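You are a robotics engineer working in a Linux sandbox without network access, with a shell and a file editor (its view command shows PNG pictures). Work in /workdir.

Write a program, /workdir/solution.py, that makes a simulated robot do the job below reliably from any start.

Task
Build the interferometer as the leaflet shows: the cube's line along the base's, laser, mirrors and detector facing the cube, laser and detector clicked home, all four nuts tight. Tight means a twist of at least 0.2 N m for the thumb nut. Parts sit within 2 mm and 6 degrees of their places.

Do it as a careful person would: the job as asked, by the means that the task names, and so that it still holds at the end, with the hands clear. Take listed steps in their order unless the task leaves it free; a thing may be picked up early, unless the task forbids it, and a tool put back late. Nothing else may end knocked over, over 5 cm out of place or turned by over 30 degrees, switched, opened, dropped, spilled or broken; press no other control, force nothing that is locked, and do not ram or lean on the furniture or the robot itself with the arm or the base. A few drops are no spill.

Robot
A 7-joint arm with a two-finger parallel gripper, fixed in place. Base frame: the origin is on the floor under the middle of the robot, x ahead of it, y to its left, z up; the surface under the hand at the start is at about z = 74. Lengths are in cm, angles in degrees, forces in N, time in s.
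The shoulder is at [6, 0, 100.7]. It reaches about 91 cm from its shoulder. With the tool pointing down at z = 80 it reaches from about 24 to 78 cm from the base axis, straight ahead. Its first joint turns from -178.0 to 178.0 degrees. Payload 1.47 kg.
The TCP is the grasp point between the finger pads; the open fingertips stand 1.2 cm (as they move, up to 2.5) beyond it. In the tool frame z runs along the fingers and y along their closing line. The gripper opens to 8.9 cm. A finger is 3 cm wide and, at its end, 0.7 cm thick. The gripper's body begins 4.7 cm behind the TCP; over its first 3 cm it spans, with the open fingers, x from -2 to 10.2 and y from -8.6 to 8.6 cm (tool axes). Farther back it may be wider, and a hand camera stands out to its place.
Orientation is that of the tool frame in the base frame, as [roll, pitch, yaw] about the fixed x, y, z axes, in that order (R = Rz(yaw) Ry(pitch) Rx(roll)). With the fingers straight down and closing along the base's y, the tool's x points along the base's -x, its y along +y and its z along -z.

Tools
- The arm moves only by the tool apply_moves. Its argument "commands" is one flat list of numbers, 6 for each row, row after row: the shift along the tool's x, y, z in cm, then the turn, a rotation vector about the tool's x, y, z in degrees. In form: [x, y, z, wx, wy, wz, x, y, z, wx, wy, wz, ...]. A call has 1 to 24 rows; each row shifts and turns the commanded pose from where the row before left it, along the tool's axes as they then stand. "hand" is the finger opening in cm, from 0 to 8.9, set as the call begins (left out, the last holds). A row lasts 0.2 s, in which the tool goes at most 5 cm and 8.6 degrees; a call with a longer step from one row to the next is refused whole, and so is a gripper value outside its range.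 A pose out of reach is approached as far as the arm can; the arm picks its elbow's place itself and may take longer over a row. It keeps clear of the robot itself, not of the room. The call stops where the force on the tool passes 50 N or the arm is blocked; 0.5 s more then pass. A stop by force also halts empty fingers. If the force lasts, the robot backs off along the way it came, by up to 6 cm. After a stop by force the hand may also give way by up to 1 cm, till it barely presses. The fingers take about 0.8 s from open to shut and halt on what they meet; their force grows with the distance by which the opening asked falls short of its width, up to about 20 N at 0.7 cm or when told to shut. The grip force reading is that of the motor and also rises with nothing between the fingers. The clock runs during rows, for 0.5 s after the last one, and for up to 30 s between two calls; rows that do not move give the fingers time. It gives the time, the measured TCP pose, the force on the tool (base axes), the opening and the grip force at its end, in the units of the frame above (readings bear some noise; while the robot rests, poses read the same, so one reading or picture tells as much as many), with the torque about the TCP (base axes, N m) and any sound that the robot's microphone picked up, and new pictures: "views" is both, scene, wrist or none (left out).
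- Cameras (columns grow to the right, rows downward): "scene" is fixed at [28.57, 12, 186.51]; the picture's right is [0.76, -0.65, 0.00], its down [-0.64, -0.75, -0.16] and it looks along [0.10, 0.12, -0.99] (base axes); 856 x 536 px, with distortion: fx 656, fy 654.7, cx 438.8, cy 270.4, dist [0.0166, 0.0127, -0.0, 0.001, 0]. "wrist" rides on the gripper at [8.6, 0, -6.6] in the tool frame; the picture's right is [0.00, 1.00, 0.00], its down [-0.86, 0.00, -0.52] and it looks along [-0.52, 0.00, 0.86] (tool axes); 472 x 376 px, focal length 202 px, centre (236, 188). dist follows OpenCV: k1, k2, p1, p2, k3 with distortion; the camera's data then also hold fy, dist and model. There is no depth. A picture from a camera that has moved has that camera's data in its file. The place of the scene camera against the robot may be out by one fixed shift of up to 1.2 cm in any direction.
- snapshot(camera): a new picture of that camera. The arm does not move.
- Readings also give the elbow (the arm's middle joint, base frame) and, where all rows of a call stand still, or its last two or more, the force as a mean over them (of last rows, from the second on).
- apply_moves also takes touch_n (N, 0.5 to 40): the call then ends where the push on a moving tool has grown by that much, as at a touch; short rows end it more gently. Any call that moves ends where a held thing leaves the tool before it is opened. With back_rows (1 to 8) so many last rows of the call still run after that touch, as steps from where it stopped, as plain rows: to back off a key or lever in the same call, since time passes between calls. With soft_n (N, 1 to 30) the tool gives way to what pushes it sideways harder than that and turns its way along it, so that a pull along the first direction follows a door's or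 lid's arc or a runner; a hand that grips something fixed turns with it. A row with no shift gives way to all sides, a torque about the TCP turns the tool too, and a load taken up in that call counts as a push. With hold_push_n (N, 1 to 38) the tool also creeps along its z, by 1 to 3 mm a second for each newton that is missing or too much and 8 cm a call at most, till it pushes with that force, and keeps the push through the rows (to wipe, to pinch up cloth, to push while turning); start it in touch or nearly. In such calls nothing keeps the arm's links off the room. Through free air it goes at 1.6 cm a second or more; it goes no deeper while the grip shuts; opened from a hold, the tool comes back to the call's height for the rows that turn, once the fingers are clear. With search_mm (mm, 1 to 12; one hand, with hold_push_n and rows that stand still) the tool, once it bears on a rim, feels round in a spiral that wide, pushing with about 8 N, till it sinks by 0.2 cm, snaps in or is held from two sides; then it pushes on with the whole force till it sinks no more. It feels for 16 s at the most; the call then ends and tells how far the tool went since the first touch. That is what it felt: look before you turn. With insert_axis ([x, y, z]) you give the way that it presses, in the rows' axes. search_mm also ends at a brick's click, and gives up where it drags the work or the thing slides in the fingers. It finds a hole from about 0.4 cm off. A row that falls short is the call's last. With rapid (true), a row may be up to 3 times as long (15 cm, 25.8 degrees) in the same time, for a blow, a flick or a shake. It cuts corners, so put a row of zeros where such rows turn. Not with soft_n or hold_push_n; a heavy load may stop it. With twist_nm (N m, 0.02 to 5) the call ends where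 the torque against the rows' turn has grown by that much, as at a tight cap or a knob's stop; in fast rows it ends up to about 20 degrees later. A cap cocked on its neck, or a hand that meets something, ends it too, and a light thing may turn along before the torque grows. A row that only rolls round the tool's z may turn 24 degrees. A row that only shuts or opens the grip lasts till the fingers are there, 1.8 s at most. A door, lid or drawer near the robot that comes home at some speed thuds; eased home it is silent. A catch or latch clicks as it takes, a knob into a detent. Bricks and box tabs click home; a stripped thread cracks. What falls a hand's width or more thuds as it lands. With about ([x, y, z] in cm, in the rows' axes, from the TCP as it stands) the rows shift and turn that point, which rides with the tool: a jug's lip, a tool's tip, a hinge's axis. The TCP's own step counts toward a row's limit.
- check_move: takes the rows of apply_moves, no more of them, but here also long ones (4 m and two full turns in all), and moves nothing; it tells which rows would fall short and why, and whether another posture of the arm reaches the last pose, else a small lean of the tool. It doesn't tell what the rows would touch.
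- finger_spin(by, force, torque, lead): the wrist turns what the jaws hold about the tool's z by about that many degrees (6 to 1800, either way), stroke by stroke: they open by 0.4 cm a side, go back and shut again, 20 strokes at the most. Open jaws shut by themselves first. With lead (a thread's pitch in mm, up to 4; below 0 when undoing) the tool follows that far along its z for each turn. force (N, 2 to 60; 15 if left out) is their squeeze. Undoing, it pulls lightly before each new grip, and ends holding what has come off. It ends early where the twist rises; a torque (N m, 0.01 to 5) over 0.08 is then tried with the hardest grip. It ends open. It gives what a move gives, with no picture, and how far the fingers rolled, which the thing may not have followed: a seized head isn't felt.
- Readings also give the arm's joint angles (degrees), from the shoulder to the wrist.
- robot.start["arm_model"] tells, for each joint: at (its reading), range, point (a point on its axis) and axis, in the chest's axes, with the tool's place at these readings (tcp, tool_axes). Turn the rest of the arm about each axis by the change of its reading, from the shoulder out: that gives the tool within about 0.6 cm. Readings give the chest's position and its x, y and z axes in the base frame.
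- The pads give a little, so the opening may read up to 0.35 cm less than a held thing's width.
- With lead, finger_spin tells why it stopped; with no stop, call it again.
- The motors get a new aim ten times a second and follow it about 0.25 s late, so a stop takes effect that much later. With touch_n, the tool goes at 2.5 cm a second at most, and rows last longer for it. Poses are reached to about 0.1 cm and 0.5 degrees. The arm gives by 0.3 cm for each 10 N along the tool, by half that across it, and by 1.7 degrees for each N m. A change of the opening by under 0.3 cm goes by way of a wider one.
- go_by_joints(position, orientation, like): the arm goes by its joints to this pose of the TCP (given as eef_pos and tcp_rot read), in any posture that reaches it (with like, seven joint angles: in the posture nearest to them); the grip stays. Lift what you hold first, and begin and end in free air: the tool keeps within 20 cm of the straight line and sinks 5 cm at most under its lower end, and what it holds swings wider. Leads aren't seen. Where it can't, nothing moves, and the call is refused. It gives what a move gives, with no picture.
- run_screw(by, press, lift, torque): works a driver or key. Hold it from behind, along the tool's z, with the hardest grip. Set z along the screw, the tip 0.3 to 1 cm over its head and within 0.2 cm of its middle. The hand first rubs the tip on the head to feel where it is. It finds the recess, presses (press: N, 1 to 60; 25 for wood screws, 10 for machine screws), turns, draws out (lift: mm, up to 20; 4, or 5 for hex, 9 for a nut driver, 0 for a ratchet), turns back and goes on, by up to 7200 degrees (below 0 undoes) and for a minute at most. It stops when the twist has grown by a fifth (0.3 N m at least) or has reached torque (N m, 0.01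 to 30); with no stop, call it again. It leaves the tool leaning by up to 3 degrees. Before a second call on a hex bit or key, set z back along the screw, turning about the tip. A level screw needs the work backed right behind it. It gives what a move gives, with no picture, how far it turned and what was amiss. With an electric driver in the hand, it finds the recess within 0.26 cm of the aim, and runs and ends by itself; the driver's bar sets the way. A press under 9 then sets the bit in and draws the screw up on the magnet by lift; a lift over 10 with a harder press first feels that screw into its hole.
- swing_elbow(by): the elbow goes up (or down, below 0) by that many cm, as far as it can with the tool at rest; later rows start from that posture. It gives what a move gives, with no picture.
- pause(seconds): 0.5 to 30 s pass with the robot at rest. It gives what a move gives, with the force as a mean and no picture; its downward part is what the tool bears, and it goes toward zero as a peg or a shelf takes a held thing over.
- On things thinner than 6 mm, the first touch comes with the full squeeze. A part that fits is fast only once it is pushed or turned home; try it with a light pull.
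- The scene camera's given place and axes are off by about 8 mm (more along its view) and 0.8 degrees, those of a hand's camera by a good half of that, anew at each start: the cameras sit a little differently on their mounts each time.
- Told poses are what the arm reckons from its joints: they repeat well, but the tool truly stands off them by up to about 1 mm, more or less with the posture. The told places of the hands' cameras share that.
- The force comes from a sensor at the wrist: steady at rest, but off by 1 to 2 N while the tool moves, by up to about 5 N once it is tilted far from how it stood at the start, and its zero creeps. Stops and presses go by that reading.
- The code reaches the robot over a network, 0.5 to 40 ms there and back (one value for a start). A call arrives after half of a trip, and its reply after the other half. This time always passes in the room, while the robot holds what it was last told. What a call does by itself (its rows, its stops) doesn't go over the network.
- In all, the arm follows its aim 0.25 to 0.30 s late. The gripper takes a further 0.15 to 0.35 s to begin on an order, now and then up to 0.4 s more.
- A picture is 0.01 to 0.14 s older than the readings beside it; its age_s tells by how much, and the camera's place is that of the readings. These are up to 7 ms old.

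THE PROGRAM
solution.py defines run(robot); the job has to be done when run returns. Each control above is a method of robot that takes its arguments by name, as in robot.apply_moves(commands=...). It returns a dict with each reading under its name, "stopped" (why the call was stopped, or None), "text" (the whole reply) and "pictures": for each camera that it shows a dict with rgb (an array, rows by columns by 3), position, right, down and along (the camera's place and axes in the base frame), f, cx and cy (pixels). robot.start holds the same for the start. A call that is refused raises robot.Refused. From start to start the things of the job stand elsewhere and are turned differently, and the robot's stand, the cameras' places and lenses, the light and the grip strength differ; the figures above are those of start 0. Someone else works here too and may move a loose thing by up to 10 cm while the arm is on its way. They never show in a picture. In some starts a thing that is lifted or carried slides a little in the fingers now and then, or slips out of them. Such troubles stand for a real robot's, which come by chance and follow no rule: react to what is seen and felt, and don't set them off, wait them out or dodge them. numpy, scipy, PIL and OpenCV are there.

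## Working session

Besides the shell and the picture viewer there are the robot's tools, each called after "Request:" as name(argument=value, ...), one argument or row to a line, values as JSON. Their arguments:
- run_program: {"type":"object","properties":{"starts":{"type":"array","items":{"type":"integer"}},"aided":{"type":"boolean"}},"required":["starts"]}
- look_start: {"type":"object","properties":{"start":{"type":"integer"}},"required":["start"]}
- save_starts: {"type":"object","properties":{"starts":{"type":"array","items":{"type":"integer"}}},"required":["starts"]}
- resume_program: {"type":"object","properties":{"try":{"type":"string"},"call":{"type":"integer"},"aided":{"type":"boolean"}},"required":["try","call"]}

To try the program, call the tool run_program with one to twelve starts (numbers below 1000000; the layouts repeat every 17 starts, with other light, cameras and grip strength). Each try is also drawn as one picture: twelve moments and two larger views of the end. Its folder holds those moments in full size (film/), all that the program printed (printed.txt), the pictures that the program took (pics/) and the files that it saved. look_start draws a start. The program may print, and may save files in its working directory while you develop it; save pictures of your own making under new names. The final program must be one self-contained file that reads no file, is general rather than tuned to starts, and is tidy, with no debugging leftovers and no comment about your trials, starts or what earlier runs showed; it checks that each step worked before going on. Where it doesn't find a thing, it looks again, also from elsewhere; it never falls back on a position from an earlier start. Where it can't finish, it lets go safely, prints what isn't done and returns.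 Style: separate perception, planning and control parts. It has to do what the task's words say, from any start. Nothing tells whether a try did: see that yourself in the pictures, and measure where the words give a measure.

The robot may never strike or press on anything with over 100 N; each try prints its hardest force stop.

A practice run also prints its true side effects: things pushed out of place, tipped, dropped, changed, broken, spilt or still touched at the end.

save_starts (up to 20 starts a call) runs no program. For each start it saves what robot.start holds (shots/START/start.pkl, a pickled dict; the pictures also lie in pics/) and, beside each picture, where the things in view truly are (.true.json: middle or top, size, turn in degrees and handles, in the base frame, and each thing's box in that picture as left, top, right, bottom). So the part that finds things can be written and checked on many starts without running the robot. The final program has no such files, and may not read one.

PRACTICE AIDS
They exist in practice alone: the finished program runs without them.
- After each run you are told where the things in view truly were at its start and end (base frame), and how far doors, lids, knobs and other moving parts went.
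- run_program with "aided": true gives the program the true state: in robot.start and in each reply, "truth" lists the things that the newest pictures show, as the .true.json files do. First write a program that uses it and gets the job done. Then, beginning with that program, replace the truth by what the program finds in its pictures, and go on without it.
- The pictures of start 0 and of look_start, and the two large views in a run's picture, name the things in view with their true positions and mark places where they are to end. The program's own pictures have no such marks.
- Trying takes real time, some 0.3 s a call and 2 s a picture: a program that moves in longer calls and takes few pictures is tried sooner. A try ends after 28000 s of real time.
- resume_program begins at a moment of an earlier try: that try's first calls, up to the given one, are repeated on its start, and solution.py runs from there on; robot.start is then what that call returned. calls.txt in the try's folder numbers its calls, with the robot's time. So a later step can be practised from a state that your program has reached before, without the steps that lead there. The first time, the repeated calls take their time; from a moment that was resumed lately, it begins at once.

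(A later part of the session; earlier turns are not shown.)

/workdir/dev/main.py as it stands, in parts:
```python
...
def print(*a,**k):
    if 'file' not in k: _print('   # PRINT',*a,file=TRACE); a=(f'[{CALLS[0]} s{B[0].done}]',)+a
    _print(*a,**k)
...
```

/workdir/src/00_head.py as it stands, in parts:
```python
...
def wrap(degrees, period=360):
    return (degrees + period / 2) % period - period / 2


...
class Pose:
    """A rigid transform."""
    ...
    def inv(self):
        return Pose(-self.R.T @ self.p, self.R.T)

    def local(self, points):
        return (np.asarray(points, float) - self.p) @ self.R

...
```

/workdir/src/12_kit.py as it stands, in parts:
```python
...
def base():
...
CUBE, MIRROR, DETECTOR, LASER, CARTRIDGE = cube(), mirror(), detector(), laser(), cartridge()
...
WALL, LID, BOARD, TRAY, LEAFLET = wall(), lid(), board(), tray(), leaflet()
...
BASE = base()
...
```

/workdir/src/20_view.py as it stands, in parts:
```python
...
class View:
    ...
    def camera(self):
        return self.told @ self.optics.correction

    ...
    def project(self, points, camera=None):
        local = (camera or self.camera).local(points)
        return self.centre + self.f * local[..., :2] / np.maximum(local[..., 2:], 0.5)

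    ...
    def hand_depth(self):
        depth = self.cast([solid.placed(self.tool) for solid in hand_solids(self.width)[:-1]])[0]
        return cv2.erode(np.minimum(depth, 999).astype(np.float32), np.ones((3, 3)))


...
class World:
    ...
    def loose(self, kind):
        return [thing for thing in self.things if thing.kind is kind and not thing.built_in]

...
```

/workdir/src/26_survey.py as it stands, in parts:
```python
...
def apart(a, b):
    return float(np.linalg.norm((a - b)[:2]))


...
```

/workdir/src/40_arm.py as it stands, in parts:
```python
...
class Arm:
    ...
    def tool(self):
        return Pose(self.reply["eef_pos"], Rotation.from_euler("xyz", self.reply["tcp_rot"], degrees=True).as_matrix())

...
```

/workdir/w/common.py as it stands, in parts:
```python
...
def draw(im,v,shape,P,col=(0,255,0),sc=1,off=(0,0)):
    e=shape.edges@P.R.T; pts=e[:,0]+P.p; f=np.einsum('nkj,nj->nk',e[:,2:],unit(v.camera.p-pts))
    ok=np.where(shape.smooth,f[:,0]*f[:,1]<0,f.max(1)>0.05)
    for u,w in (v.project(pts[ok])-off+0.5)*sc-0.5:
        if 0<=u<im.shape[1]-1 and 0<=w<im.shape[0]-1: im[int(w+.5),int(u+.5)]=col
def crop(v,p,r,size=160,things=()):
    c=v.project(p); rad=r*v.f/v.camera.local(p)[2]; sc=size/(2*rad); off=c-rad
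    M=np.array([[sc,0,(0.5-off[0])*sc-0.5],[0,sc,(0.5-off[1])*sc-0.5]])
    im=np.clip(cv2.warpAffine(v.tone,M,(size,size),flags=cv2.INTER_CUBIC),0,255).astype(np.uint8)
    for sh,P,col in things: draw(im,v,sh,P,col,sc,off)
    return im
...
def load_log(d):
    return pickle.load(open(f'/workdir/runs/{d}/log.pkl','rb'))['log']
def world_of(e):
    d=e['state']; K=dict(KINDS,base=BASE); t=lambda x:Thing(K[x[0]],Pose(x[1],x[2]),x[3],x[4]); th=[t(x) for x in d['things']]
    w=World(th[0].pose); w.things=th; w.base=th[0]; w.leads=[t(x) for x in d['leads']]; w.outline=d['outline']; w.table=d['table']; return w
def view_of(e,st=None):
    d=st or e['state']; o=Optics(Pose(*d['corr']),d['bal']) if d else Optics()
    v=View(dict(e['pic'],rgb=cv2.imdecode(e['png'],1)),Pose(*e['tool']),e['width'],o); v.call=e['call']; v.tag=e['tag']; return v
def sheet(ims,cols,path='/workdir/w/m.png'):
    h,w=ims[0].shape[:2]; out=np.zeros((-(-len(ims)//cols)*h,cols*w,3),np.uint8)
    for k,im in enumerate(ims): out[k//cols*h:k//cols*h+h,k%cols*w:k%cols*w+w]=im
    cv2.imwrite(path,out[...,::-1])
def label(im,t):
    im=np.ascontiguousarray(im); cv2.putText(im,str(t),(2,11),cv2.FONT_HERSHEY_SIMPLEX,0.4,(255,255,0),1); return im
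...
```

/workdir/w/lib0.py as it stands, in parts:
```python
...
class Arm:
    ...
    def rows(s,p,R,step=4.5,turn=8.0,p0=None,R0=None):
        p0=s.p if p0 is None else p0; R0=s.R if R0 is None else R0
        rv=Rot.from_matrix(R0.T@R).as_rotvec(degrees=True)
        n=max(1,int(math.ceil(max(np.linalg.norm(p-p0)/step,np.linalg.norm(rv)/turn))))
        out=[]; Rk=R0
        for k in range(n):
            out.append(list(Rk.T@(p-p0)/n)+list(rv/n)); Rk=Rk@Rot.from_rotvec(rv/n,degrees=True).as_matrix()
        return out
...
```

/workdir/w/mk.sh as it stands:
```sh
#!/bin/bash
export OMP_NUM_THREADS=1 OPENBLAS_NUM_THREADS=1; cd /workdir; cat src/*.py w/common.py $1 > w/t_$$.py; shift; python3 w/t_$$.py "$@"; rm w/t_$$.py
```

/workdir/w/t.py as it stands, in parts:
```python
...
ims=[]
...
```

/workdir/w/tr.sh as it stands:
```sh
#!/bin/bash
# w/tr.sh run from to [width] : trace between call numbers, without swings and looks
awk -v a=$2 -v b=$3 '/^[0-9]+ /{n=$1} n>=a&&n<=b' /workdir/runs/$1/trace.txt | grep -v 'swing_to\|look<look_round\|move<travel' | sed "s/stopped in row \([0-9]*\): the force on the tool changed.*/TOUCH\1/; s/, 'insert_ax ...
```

```bash
cd /workdir && grep -h "search_mm" runs/013_*/trace.txt | sed 's/.*F \[/F[/; s/the tool went since the first touch://; s/the commanded pose.*//' | cut -c1-170; cat > w/t1.py <<'E'
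L=load_log('013_start21'); ims=[]
for c in (194,195,200,203):
    for e in L:
        if e['call']==c and ('pick' in e['tag'] or 'check_grip' in e['tag']):
            v=view_of(e); ims.append(label(crop(v,v.tool((0,0,2.2)),3,240),c))
L=load_log('013_start22')
for c in (812,818,821):
    e=[e for e in L if e['call']==c][0]; v=view_of(e); W=world_of(e); h=e['state']['held']; P=v.tool@Pose(h[1],h[2]).inv()
    im=np.clip(v.tone*1.3,0,255).astype(np.uint8); draw(im,v,WALL.shape,P); 
    if c>812: draw(im,v,BASE.shape,W.base.pose,(255,0,0))
    ims.append(im)
top=np.zeros((240,472*3,3),np.uint8); n=len(ims)-3; top[:,:240*n]=np.hstack(ims[:n]); cv2.imwrite('w/m.png',np.vstack([top,np.hstack(ims[n:])])[...,::-1])
E
w/mk.sh w/t1.py
```

```text
F[-2.82, 0.35, 5.69] [-0.03, -0.04, 0.0] w 2.58  [-0.01, -0.02, -0.07] | heard: snap | stopped in row 3: it sank and bears again, or is held from two sides; 
F[-2.82, 0.65, 5.96] [-0.02, 0.01, 0.02] w 2.01  [-0.01, 0.01, -0.08] | heard: snap | stopped in row 3: it sank and bears again, or is held from two sides; 
F[-1.65, -0.08, 7.25] [0.01, 0.0, -0.01] w 2.59  [-0.11, 0.0, 0.02] | stopped in row 3: it sank and bears again, or is held from two sides; 
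F[-1.95, -0.08, 7.1] [0.0, 0.0, 0.01] w 2.59  [-0.11, 0.0, 0.03] | stopped in row 3: it sank and bears again, or is held from two sides; 
F[-0.71, -0.54, 7.05] [0.01, -0.01, -0.02] w 2.4  [-0.14, 0.21, -0.5] | heard: pop | stopped in row 3: it sank and bears again, or is held from two sides; 
F[-0.39, -1.29, 6.61] [0.01, 0.01, 0.03] w 1.99  [-0.16, 0.02, -0.47] | heard: snap | stopped in row 3: it sank and bears again, or is held from two sides; 
F[-0.28, -0.08, 7.82] [0.06, 0.05, 0.01] w 2.39  [-0.02, 0.04, -0.37] | stopped in row 3: it sank and bears again, or is held from two sides; 
F[-0.4, -0.64, 7.12] [0.06, 0.06, -0.01] w 2.13  [-0.18, -0.11, -0.34] | stopped in row 3: it sank and bears again, or is held from two sides; 
F[-0.29, -1.06, 7.37] [0.05, 0.05, 0.02] w 2.39  [-0.12, -0.09, -0.27] | stopped in row 3: it sank and bears again, or is held from two sides; 
F[-1.4, -2.45, 6.34] [-0.04, 0.12, 0.09] w 0.32  [-0.02, -0.09, -0.02] | stopped in row 3: it sank and bears again, or is held from two sides; 
F[-1.5, -1.15, 6.35] [0.04, 0.18, 0.11] w 0.32  [-0.09, -0.1, -0.01] | stopped in row 3: it sank and bears again, or is held from two sides; 
F[0.39, -1.02, 4.27] [0.03, 0.03, 0.02] w 2.49  [-0.23, 0.36, -0.5] | stopped in row 3: it sank and bears again, or is held from two sides; 
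F[-2.39, 0.32, 4.72] [0.0, 0.0, 0.01] w 2.0  [0.01, 0.02, -0.11] | heard: snap | stopped in row 3: it sank and bears again, or is held from two sides; 
F[-2.57, -1.37, 4.68] [-0.04, -0.01, 0.0] w 2.6  [-0.06, -0.01, -0.33] | heard: snap | stopped in row 3: it sank and bears again, or is held from two sides; 
F[-1.24, -0.53, 5.01] [-0.03, -0.07, 0.0] w 1.48  [-0.09, -0.12, -0.01] | stopped in row 3: it sank and bears again, or is held from two sides; 
```

View /workdir/w/m.png

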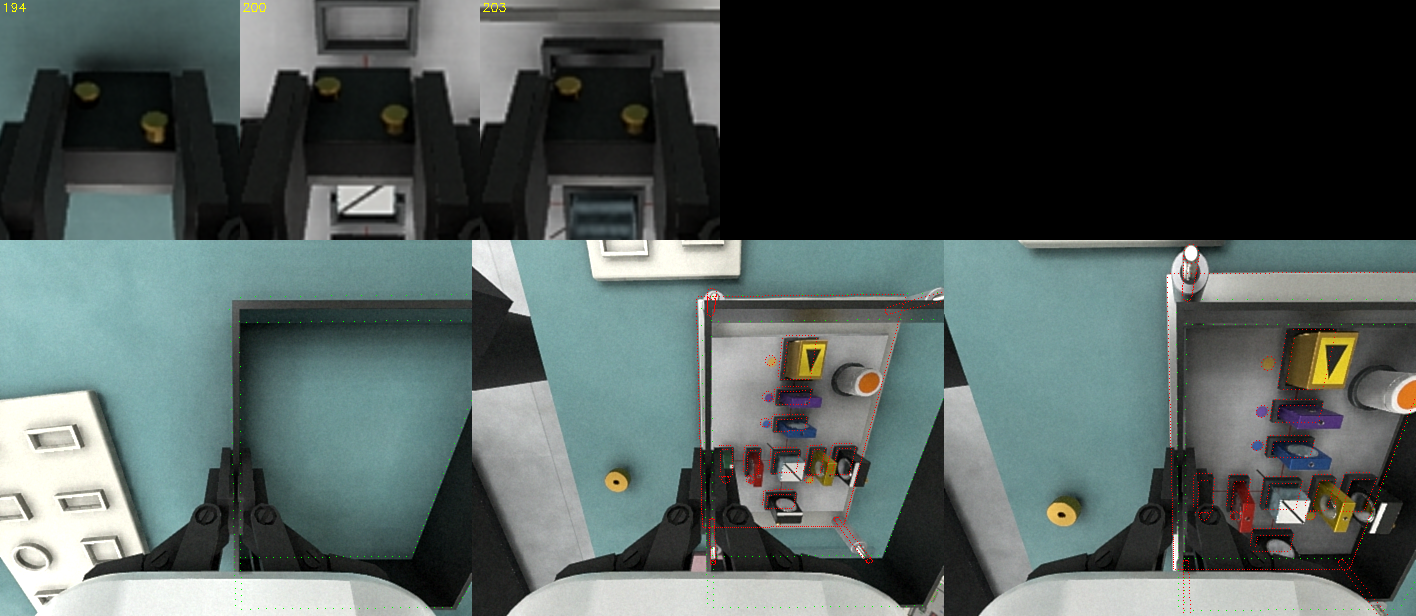

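```bash
cd /workdir && cat > w/t1.py <<'E'
import matplotlib; matplotlib.use('Agg')
E
cat > w/t1.py <<'E'
for run in ('013_start22','013_start24'):
    L=[e for e in load_log(run) if e['state']]; b0=world_of(L[0]).base.pose; last=None; rows={}
    for e in L:
        b=world_of(e).base.pose; x=(*b0.local(b.p)[:2].round(2).tolist(),round(wrap(b.yaw-b0.yaw),2))
        if x!=last: rows.setdefault(e['state']['done'],[]).append('%+.0f,%+.0f,%+.1f'%(x[0]*100,x[1]*100,x[2]))
        last=x
    print(run,b0.p,b0.yaw)
    for k,v in rows.items(): print(k,' '.join(v[:8]))
E
w/mk.sh w/t1.py;  w/tr.sh 013_start22 1000 1026 150 | grep -v "match\|look<"|tail -22
```

```text
013_start22 [47.07 32.81 75.69] -45.72991911362997
0 +0,+0,+0.0 -0,+3,-0.0 -2,+1,-0.0
1 -3,+3,-0.0 -2,+7,-0.0 -2,+6,+0.0
2 -3,+9,-0.1 -8,-2,-0.1 -9,+1,-0.2
3 -8,+1,-0.1 +3,+6,-0.2 +8,+7,-0.1 +4,+5,-0.1
4 +5,+4,-0.1 +1,-8,-0.0 +2,-8,-0.0
5 +3,-10,+0.0 +2,-1,-0.0 -2,+2,-0.0 +1,-4,-0.0 -3,-1,-0.1
6 +0,-3,-0.1 -0,-5,-0.1 +2,-6,-0.1
7 -0,-6,-0.1 -2,-10,-0.1 -5,-9,-0.1 -4,-9,-0.1
8 -4,-10,-0.0 +1,+1,-0.1 +2,+1,-0.1
9 +3,+2,-0.0 +2,+1,-0.0 -5,+0,-0.1 -7,+3,-0.1
10 -6,-0,-0.1 +9,-13,+0.0 +10,-12,+0.0
11 +12,-14,-0.1 +8,-5,-0.3 +3,+13,-0.2
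12 +6,+17,-0.2 -10,+15,+0.1 -14,+14,+0.1
13 -13,+10,-0.1 -7,-17,+0.1 -4,-17,+0.0
14 -8,-16,-0.1 +8,+1,+0.1 +9,-3,+0.1 +1,-0,-0.0 +7,+1,+0.1 +9,-1,+0.1
15 -0,-1,-0.1 -4,+1,-0.0 -1,-1,-0.0
16 -1,+1,-0.0 +10,-12,+0.1 +10,-12,-0.0
17 +10,-16,-0.1 +13,+10,-0.7 +14,+11,-0.7 +14,+7,+0.0
18 -13,+8,-0.1
013_start24 [54.06 39.98 75.78] -44.947660652191715
0 +0,+0,+0.0 -2,+0,+0.0 -0,+1,-0.0
1 -2,+2,-0.1 -1,+1,-0.0 -0,+2,+0.0
2 -3,+0,+0.0 +0,-5,+0.0 -1,-2,+0.1
3 -2,-1,-0.1 +1,+0,+0.0 -1,+1,+0.0
4 -1,+2,-0.0 +3,-0,+0.0 +7,-1,-0.0
5 +2,+1,-0.0 -0,-1,-0.1 -0,-0,-0.1
6 -1,+1,-0.0 +1,-0,-0.1 +0,+1,-0.1
7 -0,+1,-0.0 +2,-4,+0.0 +6,-5,+0.1
8 +1,-1,-0.0 +1,+3,-0.0 -1,+1,-0.0
9 -2,+1,-0.0 +0,-0,-0.0 -1,+0,-0.0
10 -2,-0,-0.1 +0,+1,+0.1 +3,+4,+0.1
11 +2,+0,-0.0 -2,+1,-0.1 -6,+3,-0.1
12 -3,+2,-0.1 -3,-2,-0.0 -4,-5,+0.0
13 -4,-2,-0.0 +7,-4,+0.1 +5,-2,+0.1
14 +2,-0,-0.0 -3,+3,-0.1 +1,+5,-0.1
15 -0,+1,-0.0 -2,-0,+0.1 -1,-3,+0.1
16 -2,-1,-0.0 +3,+1,+0.1 +3,+1,-0.1
17 +1,+1,+0.0
   # base [ 0.03  0.26 -0.  ] -0.65 e0.40
1010 1910 glide<move<aim  1 [59.99,29.96,85.22] e [-0.04,-0.02,0] [0.1,0.2,0] F [0.5,-0.1,-0.3] [0.02,0.08,0.02] w 2.49 
1011 1910 glide<move<aim {'touch_n': 8} 2 [60.01,29.96,84.22] e [-0.02,-0.02,0] [0.1,0.2,0] F [0.2,-0.4,-0.2] [0.06,0.04,0.02] w 2.49 
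   # hand ['[-0.03 -0.   -0.01] [0.01 0.29 0.  ] 0.51','[-0.06 -0.03  0.02] [-0.1  -0.67  0.26] 0.52']
   # shift 0.03 e0.51
   # base [0.01 0.01 0.  ] 0.04 e0.44
1013 1912 glide<move<aim  1 [60.01,29.96,84.24] e [-0.04,-0.03,0.02] [0.1,0.2,0] F [0.5,-0.3,-0.3] [0.04,0.07,0.02] w 2.49 
1014 1914 glide<tighten<insert {'touch_n': 3} 19 [60.05,29.99,83.8] e [0.0,0,1.43] [0.1,0.2,0] F [0.5,-0.3,0.2] [0.06,0.05,0.02] w 2.49 TOUCH6
   # nut lowered [0.   0.   1.18]
1015 1922 press<tighten<insert {'hold_push_n': 5,'search_mm': 3} 3 [59.82,30.34,83.3] e [-0.23,0.35,-0.5] [-0.4,-0.2,0] F [0.39,-1.02,4.27] [0.03,0.03
1016 1923 glide<press<tighten {'touch_n': 0.5} 3 [59.82,30.34,83.3] e [0.0,0,0.3] [0.0,0,0] F [0.7,-0.4,0.3] [0.06,0.06,0.03] w 2.49 TOUCH2
   # nut searched [-0.23  0.35  0.68]
1017 1987 screw_down<tighten<insert {'by': 1800,'torque': 0.3,'lead': 0.8} 0 [59.79,30.28,83.21] e [-0.03,-0.06,-0.09] [0.8,1.6,-179.9] F [0.3,-0.07,0
   # spun [-0.26  0.29  0.59] None
1018 2049 screw_down<tighten<insert {'by': 1800,'torque': 0.3,'lead': 0.8} 0 [59.89,30.32,83.01] e [0.1,0.04,-0.2] [-0.4,-0.1,-0.2] F [0.14,0.03,0.1] 
   # spun [-0.16  0.33  0.39] None
1019 2091 screw_down<tighten<insert {'by': 1800,'torque': 0.3,'lead': 0.8} 0 [59.84,30.3,82.87] e [-0.05,-0.02,-0.14] [-0.3,-0.1,-156.4] F [0.11,0.21,
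   # spun [-0.21  0.31  0.25] the twist at the wrist rose to the torque asked for
1020 2092 set_hand<let_go<insert {'hand': 3.2} 1 [59.84,30.29,82.86] e [0.0,-0.01,-0.01] [-0.1,0,0] F [0.26,0.18,0.14] [0.0,0.01,0.02] w 3.15 
1021 2094 glide<move<back_off  4 [59.87,30.3,84.83] e [-0.01,0.03,-0.03] [0.1,0,0] F [0.3,0,-0.1] [0.01,0.05,0.02] w 3.15 
1022 2095 glide<move<back_off  1 [59.92,30.24,86.78] e [-0.01,-0.02,-0.08] [0.0,0,0] F [0.1,0,-0.2] [0.02,0.02,0.02] w 3.15 
1024 2098 set_hand<look_round<is_seated {'hand': 8.8} 1 [60.07,30.02,85.74] e [0.02,0.03,-0.05] [0.2,0,-0.1] F [0.21,-0.04,0.12] [0.02,0.01,0.01] w 8.
```

```bash
cd /workdir && grep "match cart\|cartridge [0-9]" runs/013_start20/trace.txt | cut -c1-130 | head -12; cat > w/t1.py <<'E'
L=load_log('013_start20'); ims=[]; p=np.array([31.5,11.9,76.1])
for e in L:
    if not e['state']: continue
    v=view_of(e); u=v.project(p); d=np.linalg.norm(v.camera.p-p)
    if 20<u[0]<450 and 20<u[1]<350 and v.camera.local(p)[2]>3 and v.hand_depth[int(u[1]),int(u[0])]>99: ims.append((d,label(crop(v,p,3,160),'%d %s %.0f'%(e['call'],e['tag'][:8],d))))
ims.sort(key=lambda x:x[0]); ims=[i for d,i in ims[:6]]+[i for d,i in ims if d>22][:6]
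for run,p in (('013_start21',(41.8,20.9,75.1)),('013_start23',(55.2,15.9,75.1))):
    L=load_log(run); p=np.array(p)
    for e in L[-3:]:
        v=view_of(e); W=world_of(L[-1]); ims.append(crop(v,p,7,160,[(t.kind.shape,t.pose,(0,255,0)) for t in W.things if apart(t.pose.p,p)<20]))
    print([(t.pose.p,t.pose.tilt) for t in W.loose(CARTRIDGE)])
sheet(ims,6)
E
w/mk.sh w/t1.py
```

```text
   # match nut [48.38  0.22 -0.9 ] t0 q1.02 e0.46 w11.98 ['laser 3.03', 'wave plate 1.40', 'cartridge 0.62'] False
   # match nut [ -1.7  -17.88  -0.9 ] t0 q1.01 e0.53 w11.22 ['laser 3.46', 'wave plate 1.84', 'cartridge 1.38', 'detector 0.54'] F
   # match nut [ 45.18 -16.58  -0.9 ] t0 q1.02 e0.46 w11.14 ['laser 3.78', 'wave plate 1.49', 'cartridge 1.42', 'detector 0.58'] F
   # match laser [ -3.27 -12.41  -0.5 ] t180 q0.83 e0.57 w10.31 ['nut 6.25', 'wave plate 3.27', 'cartridge 2.02', 'mirror 1.81', '
   # match nut [ 33.16 -11.89  -0.5 ] t0 q1.00 e0.47 w9.56 ['laser 2.66', 'wave plate 1.13', 'cartridge 0.78'] False
   # match cube [-10.86 -18.46  -0.7 ] t0 q0.82 e0.79 w7.98 ['cartridge 3.55', 'sleeve 2.24'] False
   # match sleeve [  3.36 -15.07   0.  ] t0 q0.86 e0.60 w6.54 ['cartridge 3.04', 'cube 1.85'] False
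   # match sleeve [ 11.4  -19.98   0.  ] t0 q0.77 e0.51 w6.08 ['cartridge 2.32', 'cube 1.01'] False
   # match sleeve [ -8.41 -12.34   0.  ] t0 q0.72 e0.60 w6.04 ['cartridge 2.76', 'cube 0.98'] False
   # match mirror [-29.1  -21.17  -0.4 ] t0 q0.43 e0.61 w5.91 ['sleeve 2.70', 'cartridge 2.47', 'cube 1.25', 'detector 1.05'] Fals
   # match sleeve [ 23.57 -15.87   0.4 ] t0 q0.46 e0.53 w3.01 ['cartridge 0.51'] False
   # match filter [-39.57 -20.44  -0.4 ] t180 q0.38 e0.45 w2.71 ['sleeve 0.87', 'nut 0.66', 'mirror 0.50', 'cartridge 0.45'] False
[(array([41.79, 20.91, 75.06]), 90.00011912356771)]
[(array([55.15, 15.88, 75.05]), 90.00014274771037)]
```

View /workdir/w/m.png

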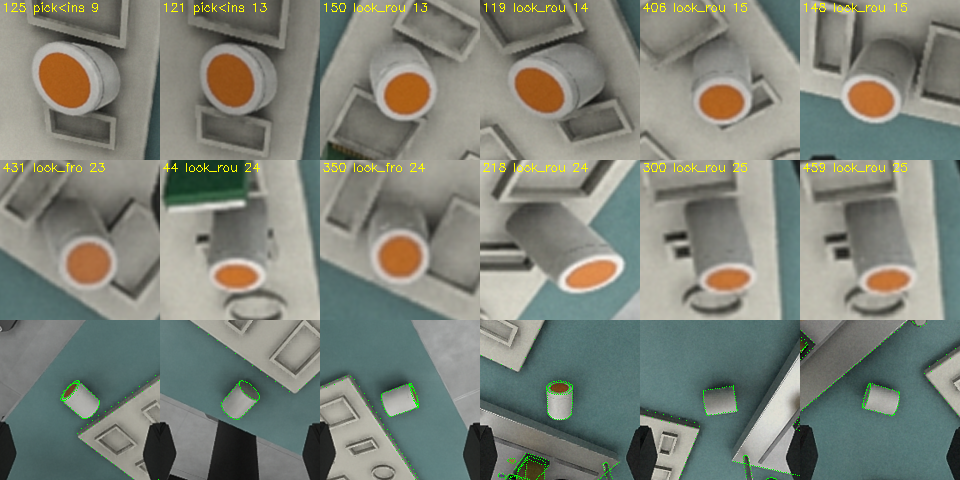

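```bash
cd /workdir && ls && wc -l src/*.py dev/*.py && cat build.sh
```

```text
__pycache__
build.sh
data
dev
pics
runs
shots
solution.py
src
start0
w
   111 src/00_head.py
   187 src/10_shapes.py
   225 src/12_kit.py
   229 src/20_view.py
   201 src/22_fit.py
    91 src/24_base.py
   223 src/26_survey.py
    72 src/30_kin.py
    53 src/32_clear.py
   309 src/34_grasp.py
    99 src/40_arm.py
   386 src/50_build.py
    39 dev/collect.py
    13 dev/e_push.py
    15 dev/e_sw.py
    20 dev/e_track.py
    54 dev/main.py
  2327 total
#!/bin/bash
# ./build.sh STOP [run_dir step] [experiment.py] : development build
cd /workdir; cat src/*.py dev/main.py > solution.py
echo "STOP=${1:-99}; RESUME=None; EXPERIMENT=None" >> solution.py
if [ -n "$2" ] && [ "$2" != - ]; then python3 -c "
import pickle,base64,sys
d=pickle.load(open('$2/log.pkl','rb'))['states'][$3]; print('resume at call',d['call'],file=sys.stderr); print('RESUME=',base64.b64encode(pickle.dumps(d)))" >> solution.py; fi
[ -n "$4" ] && cat $4 >> solution.py
python3 -m py_compile solution.py
```

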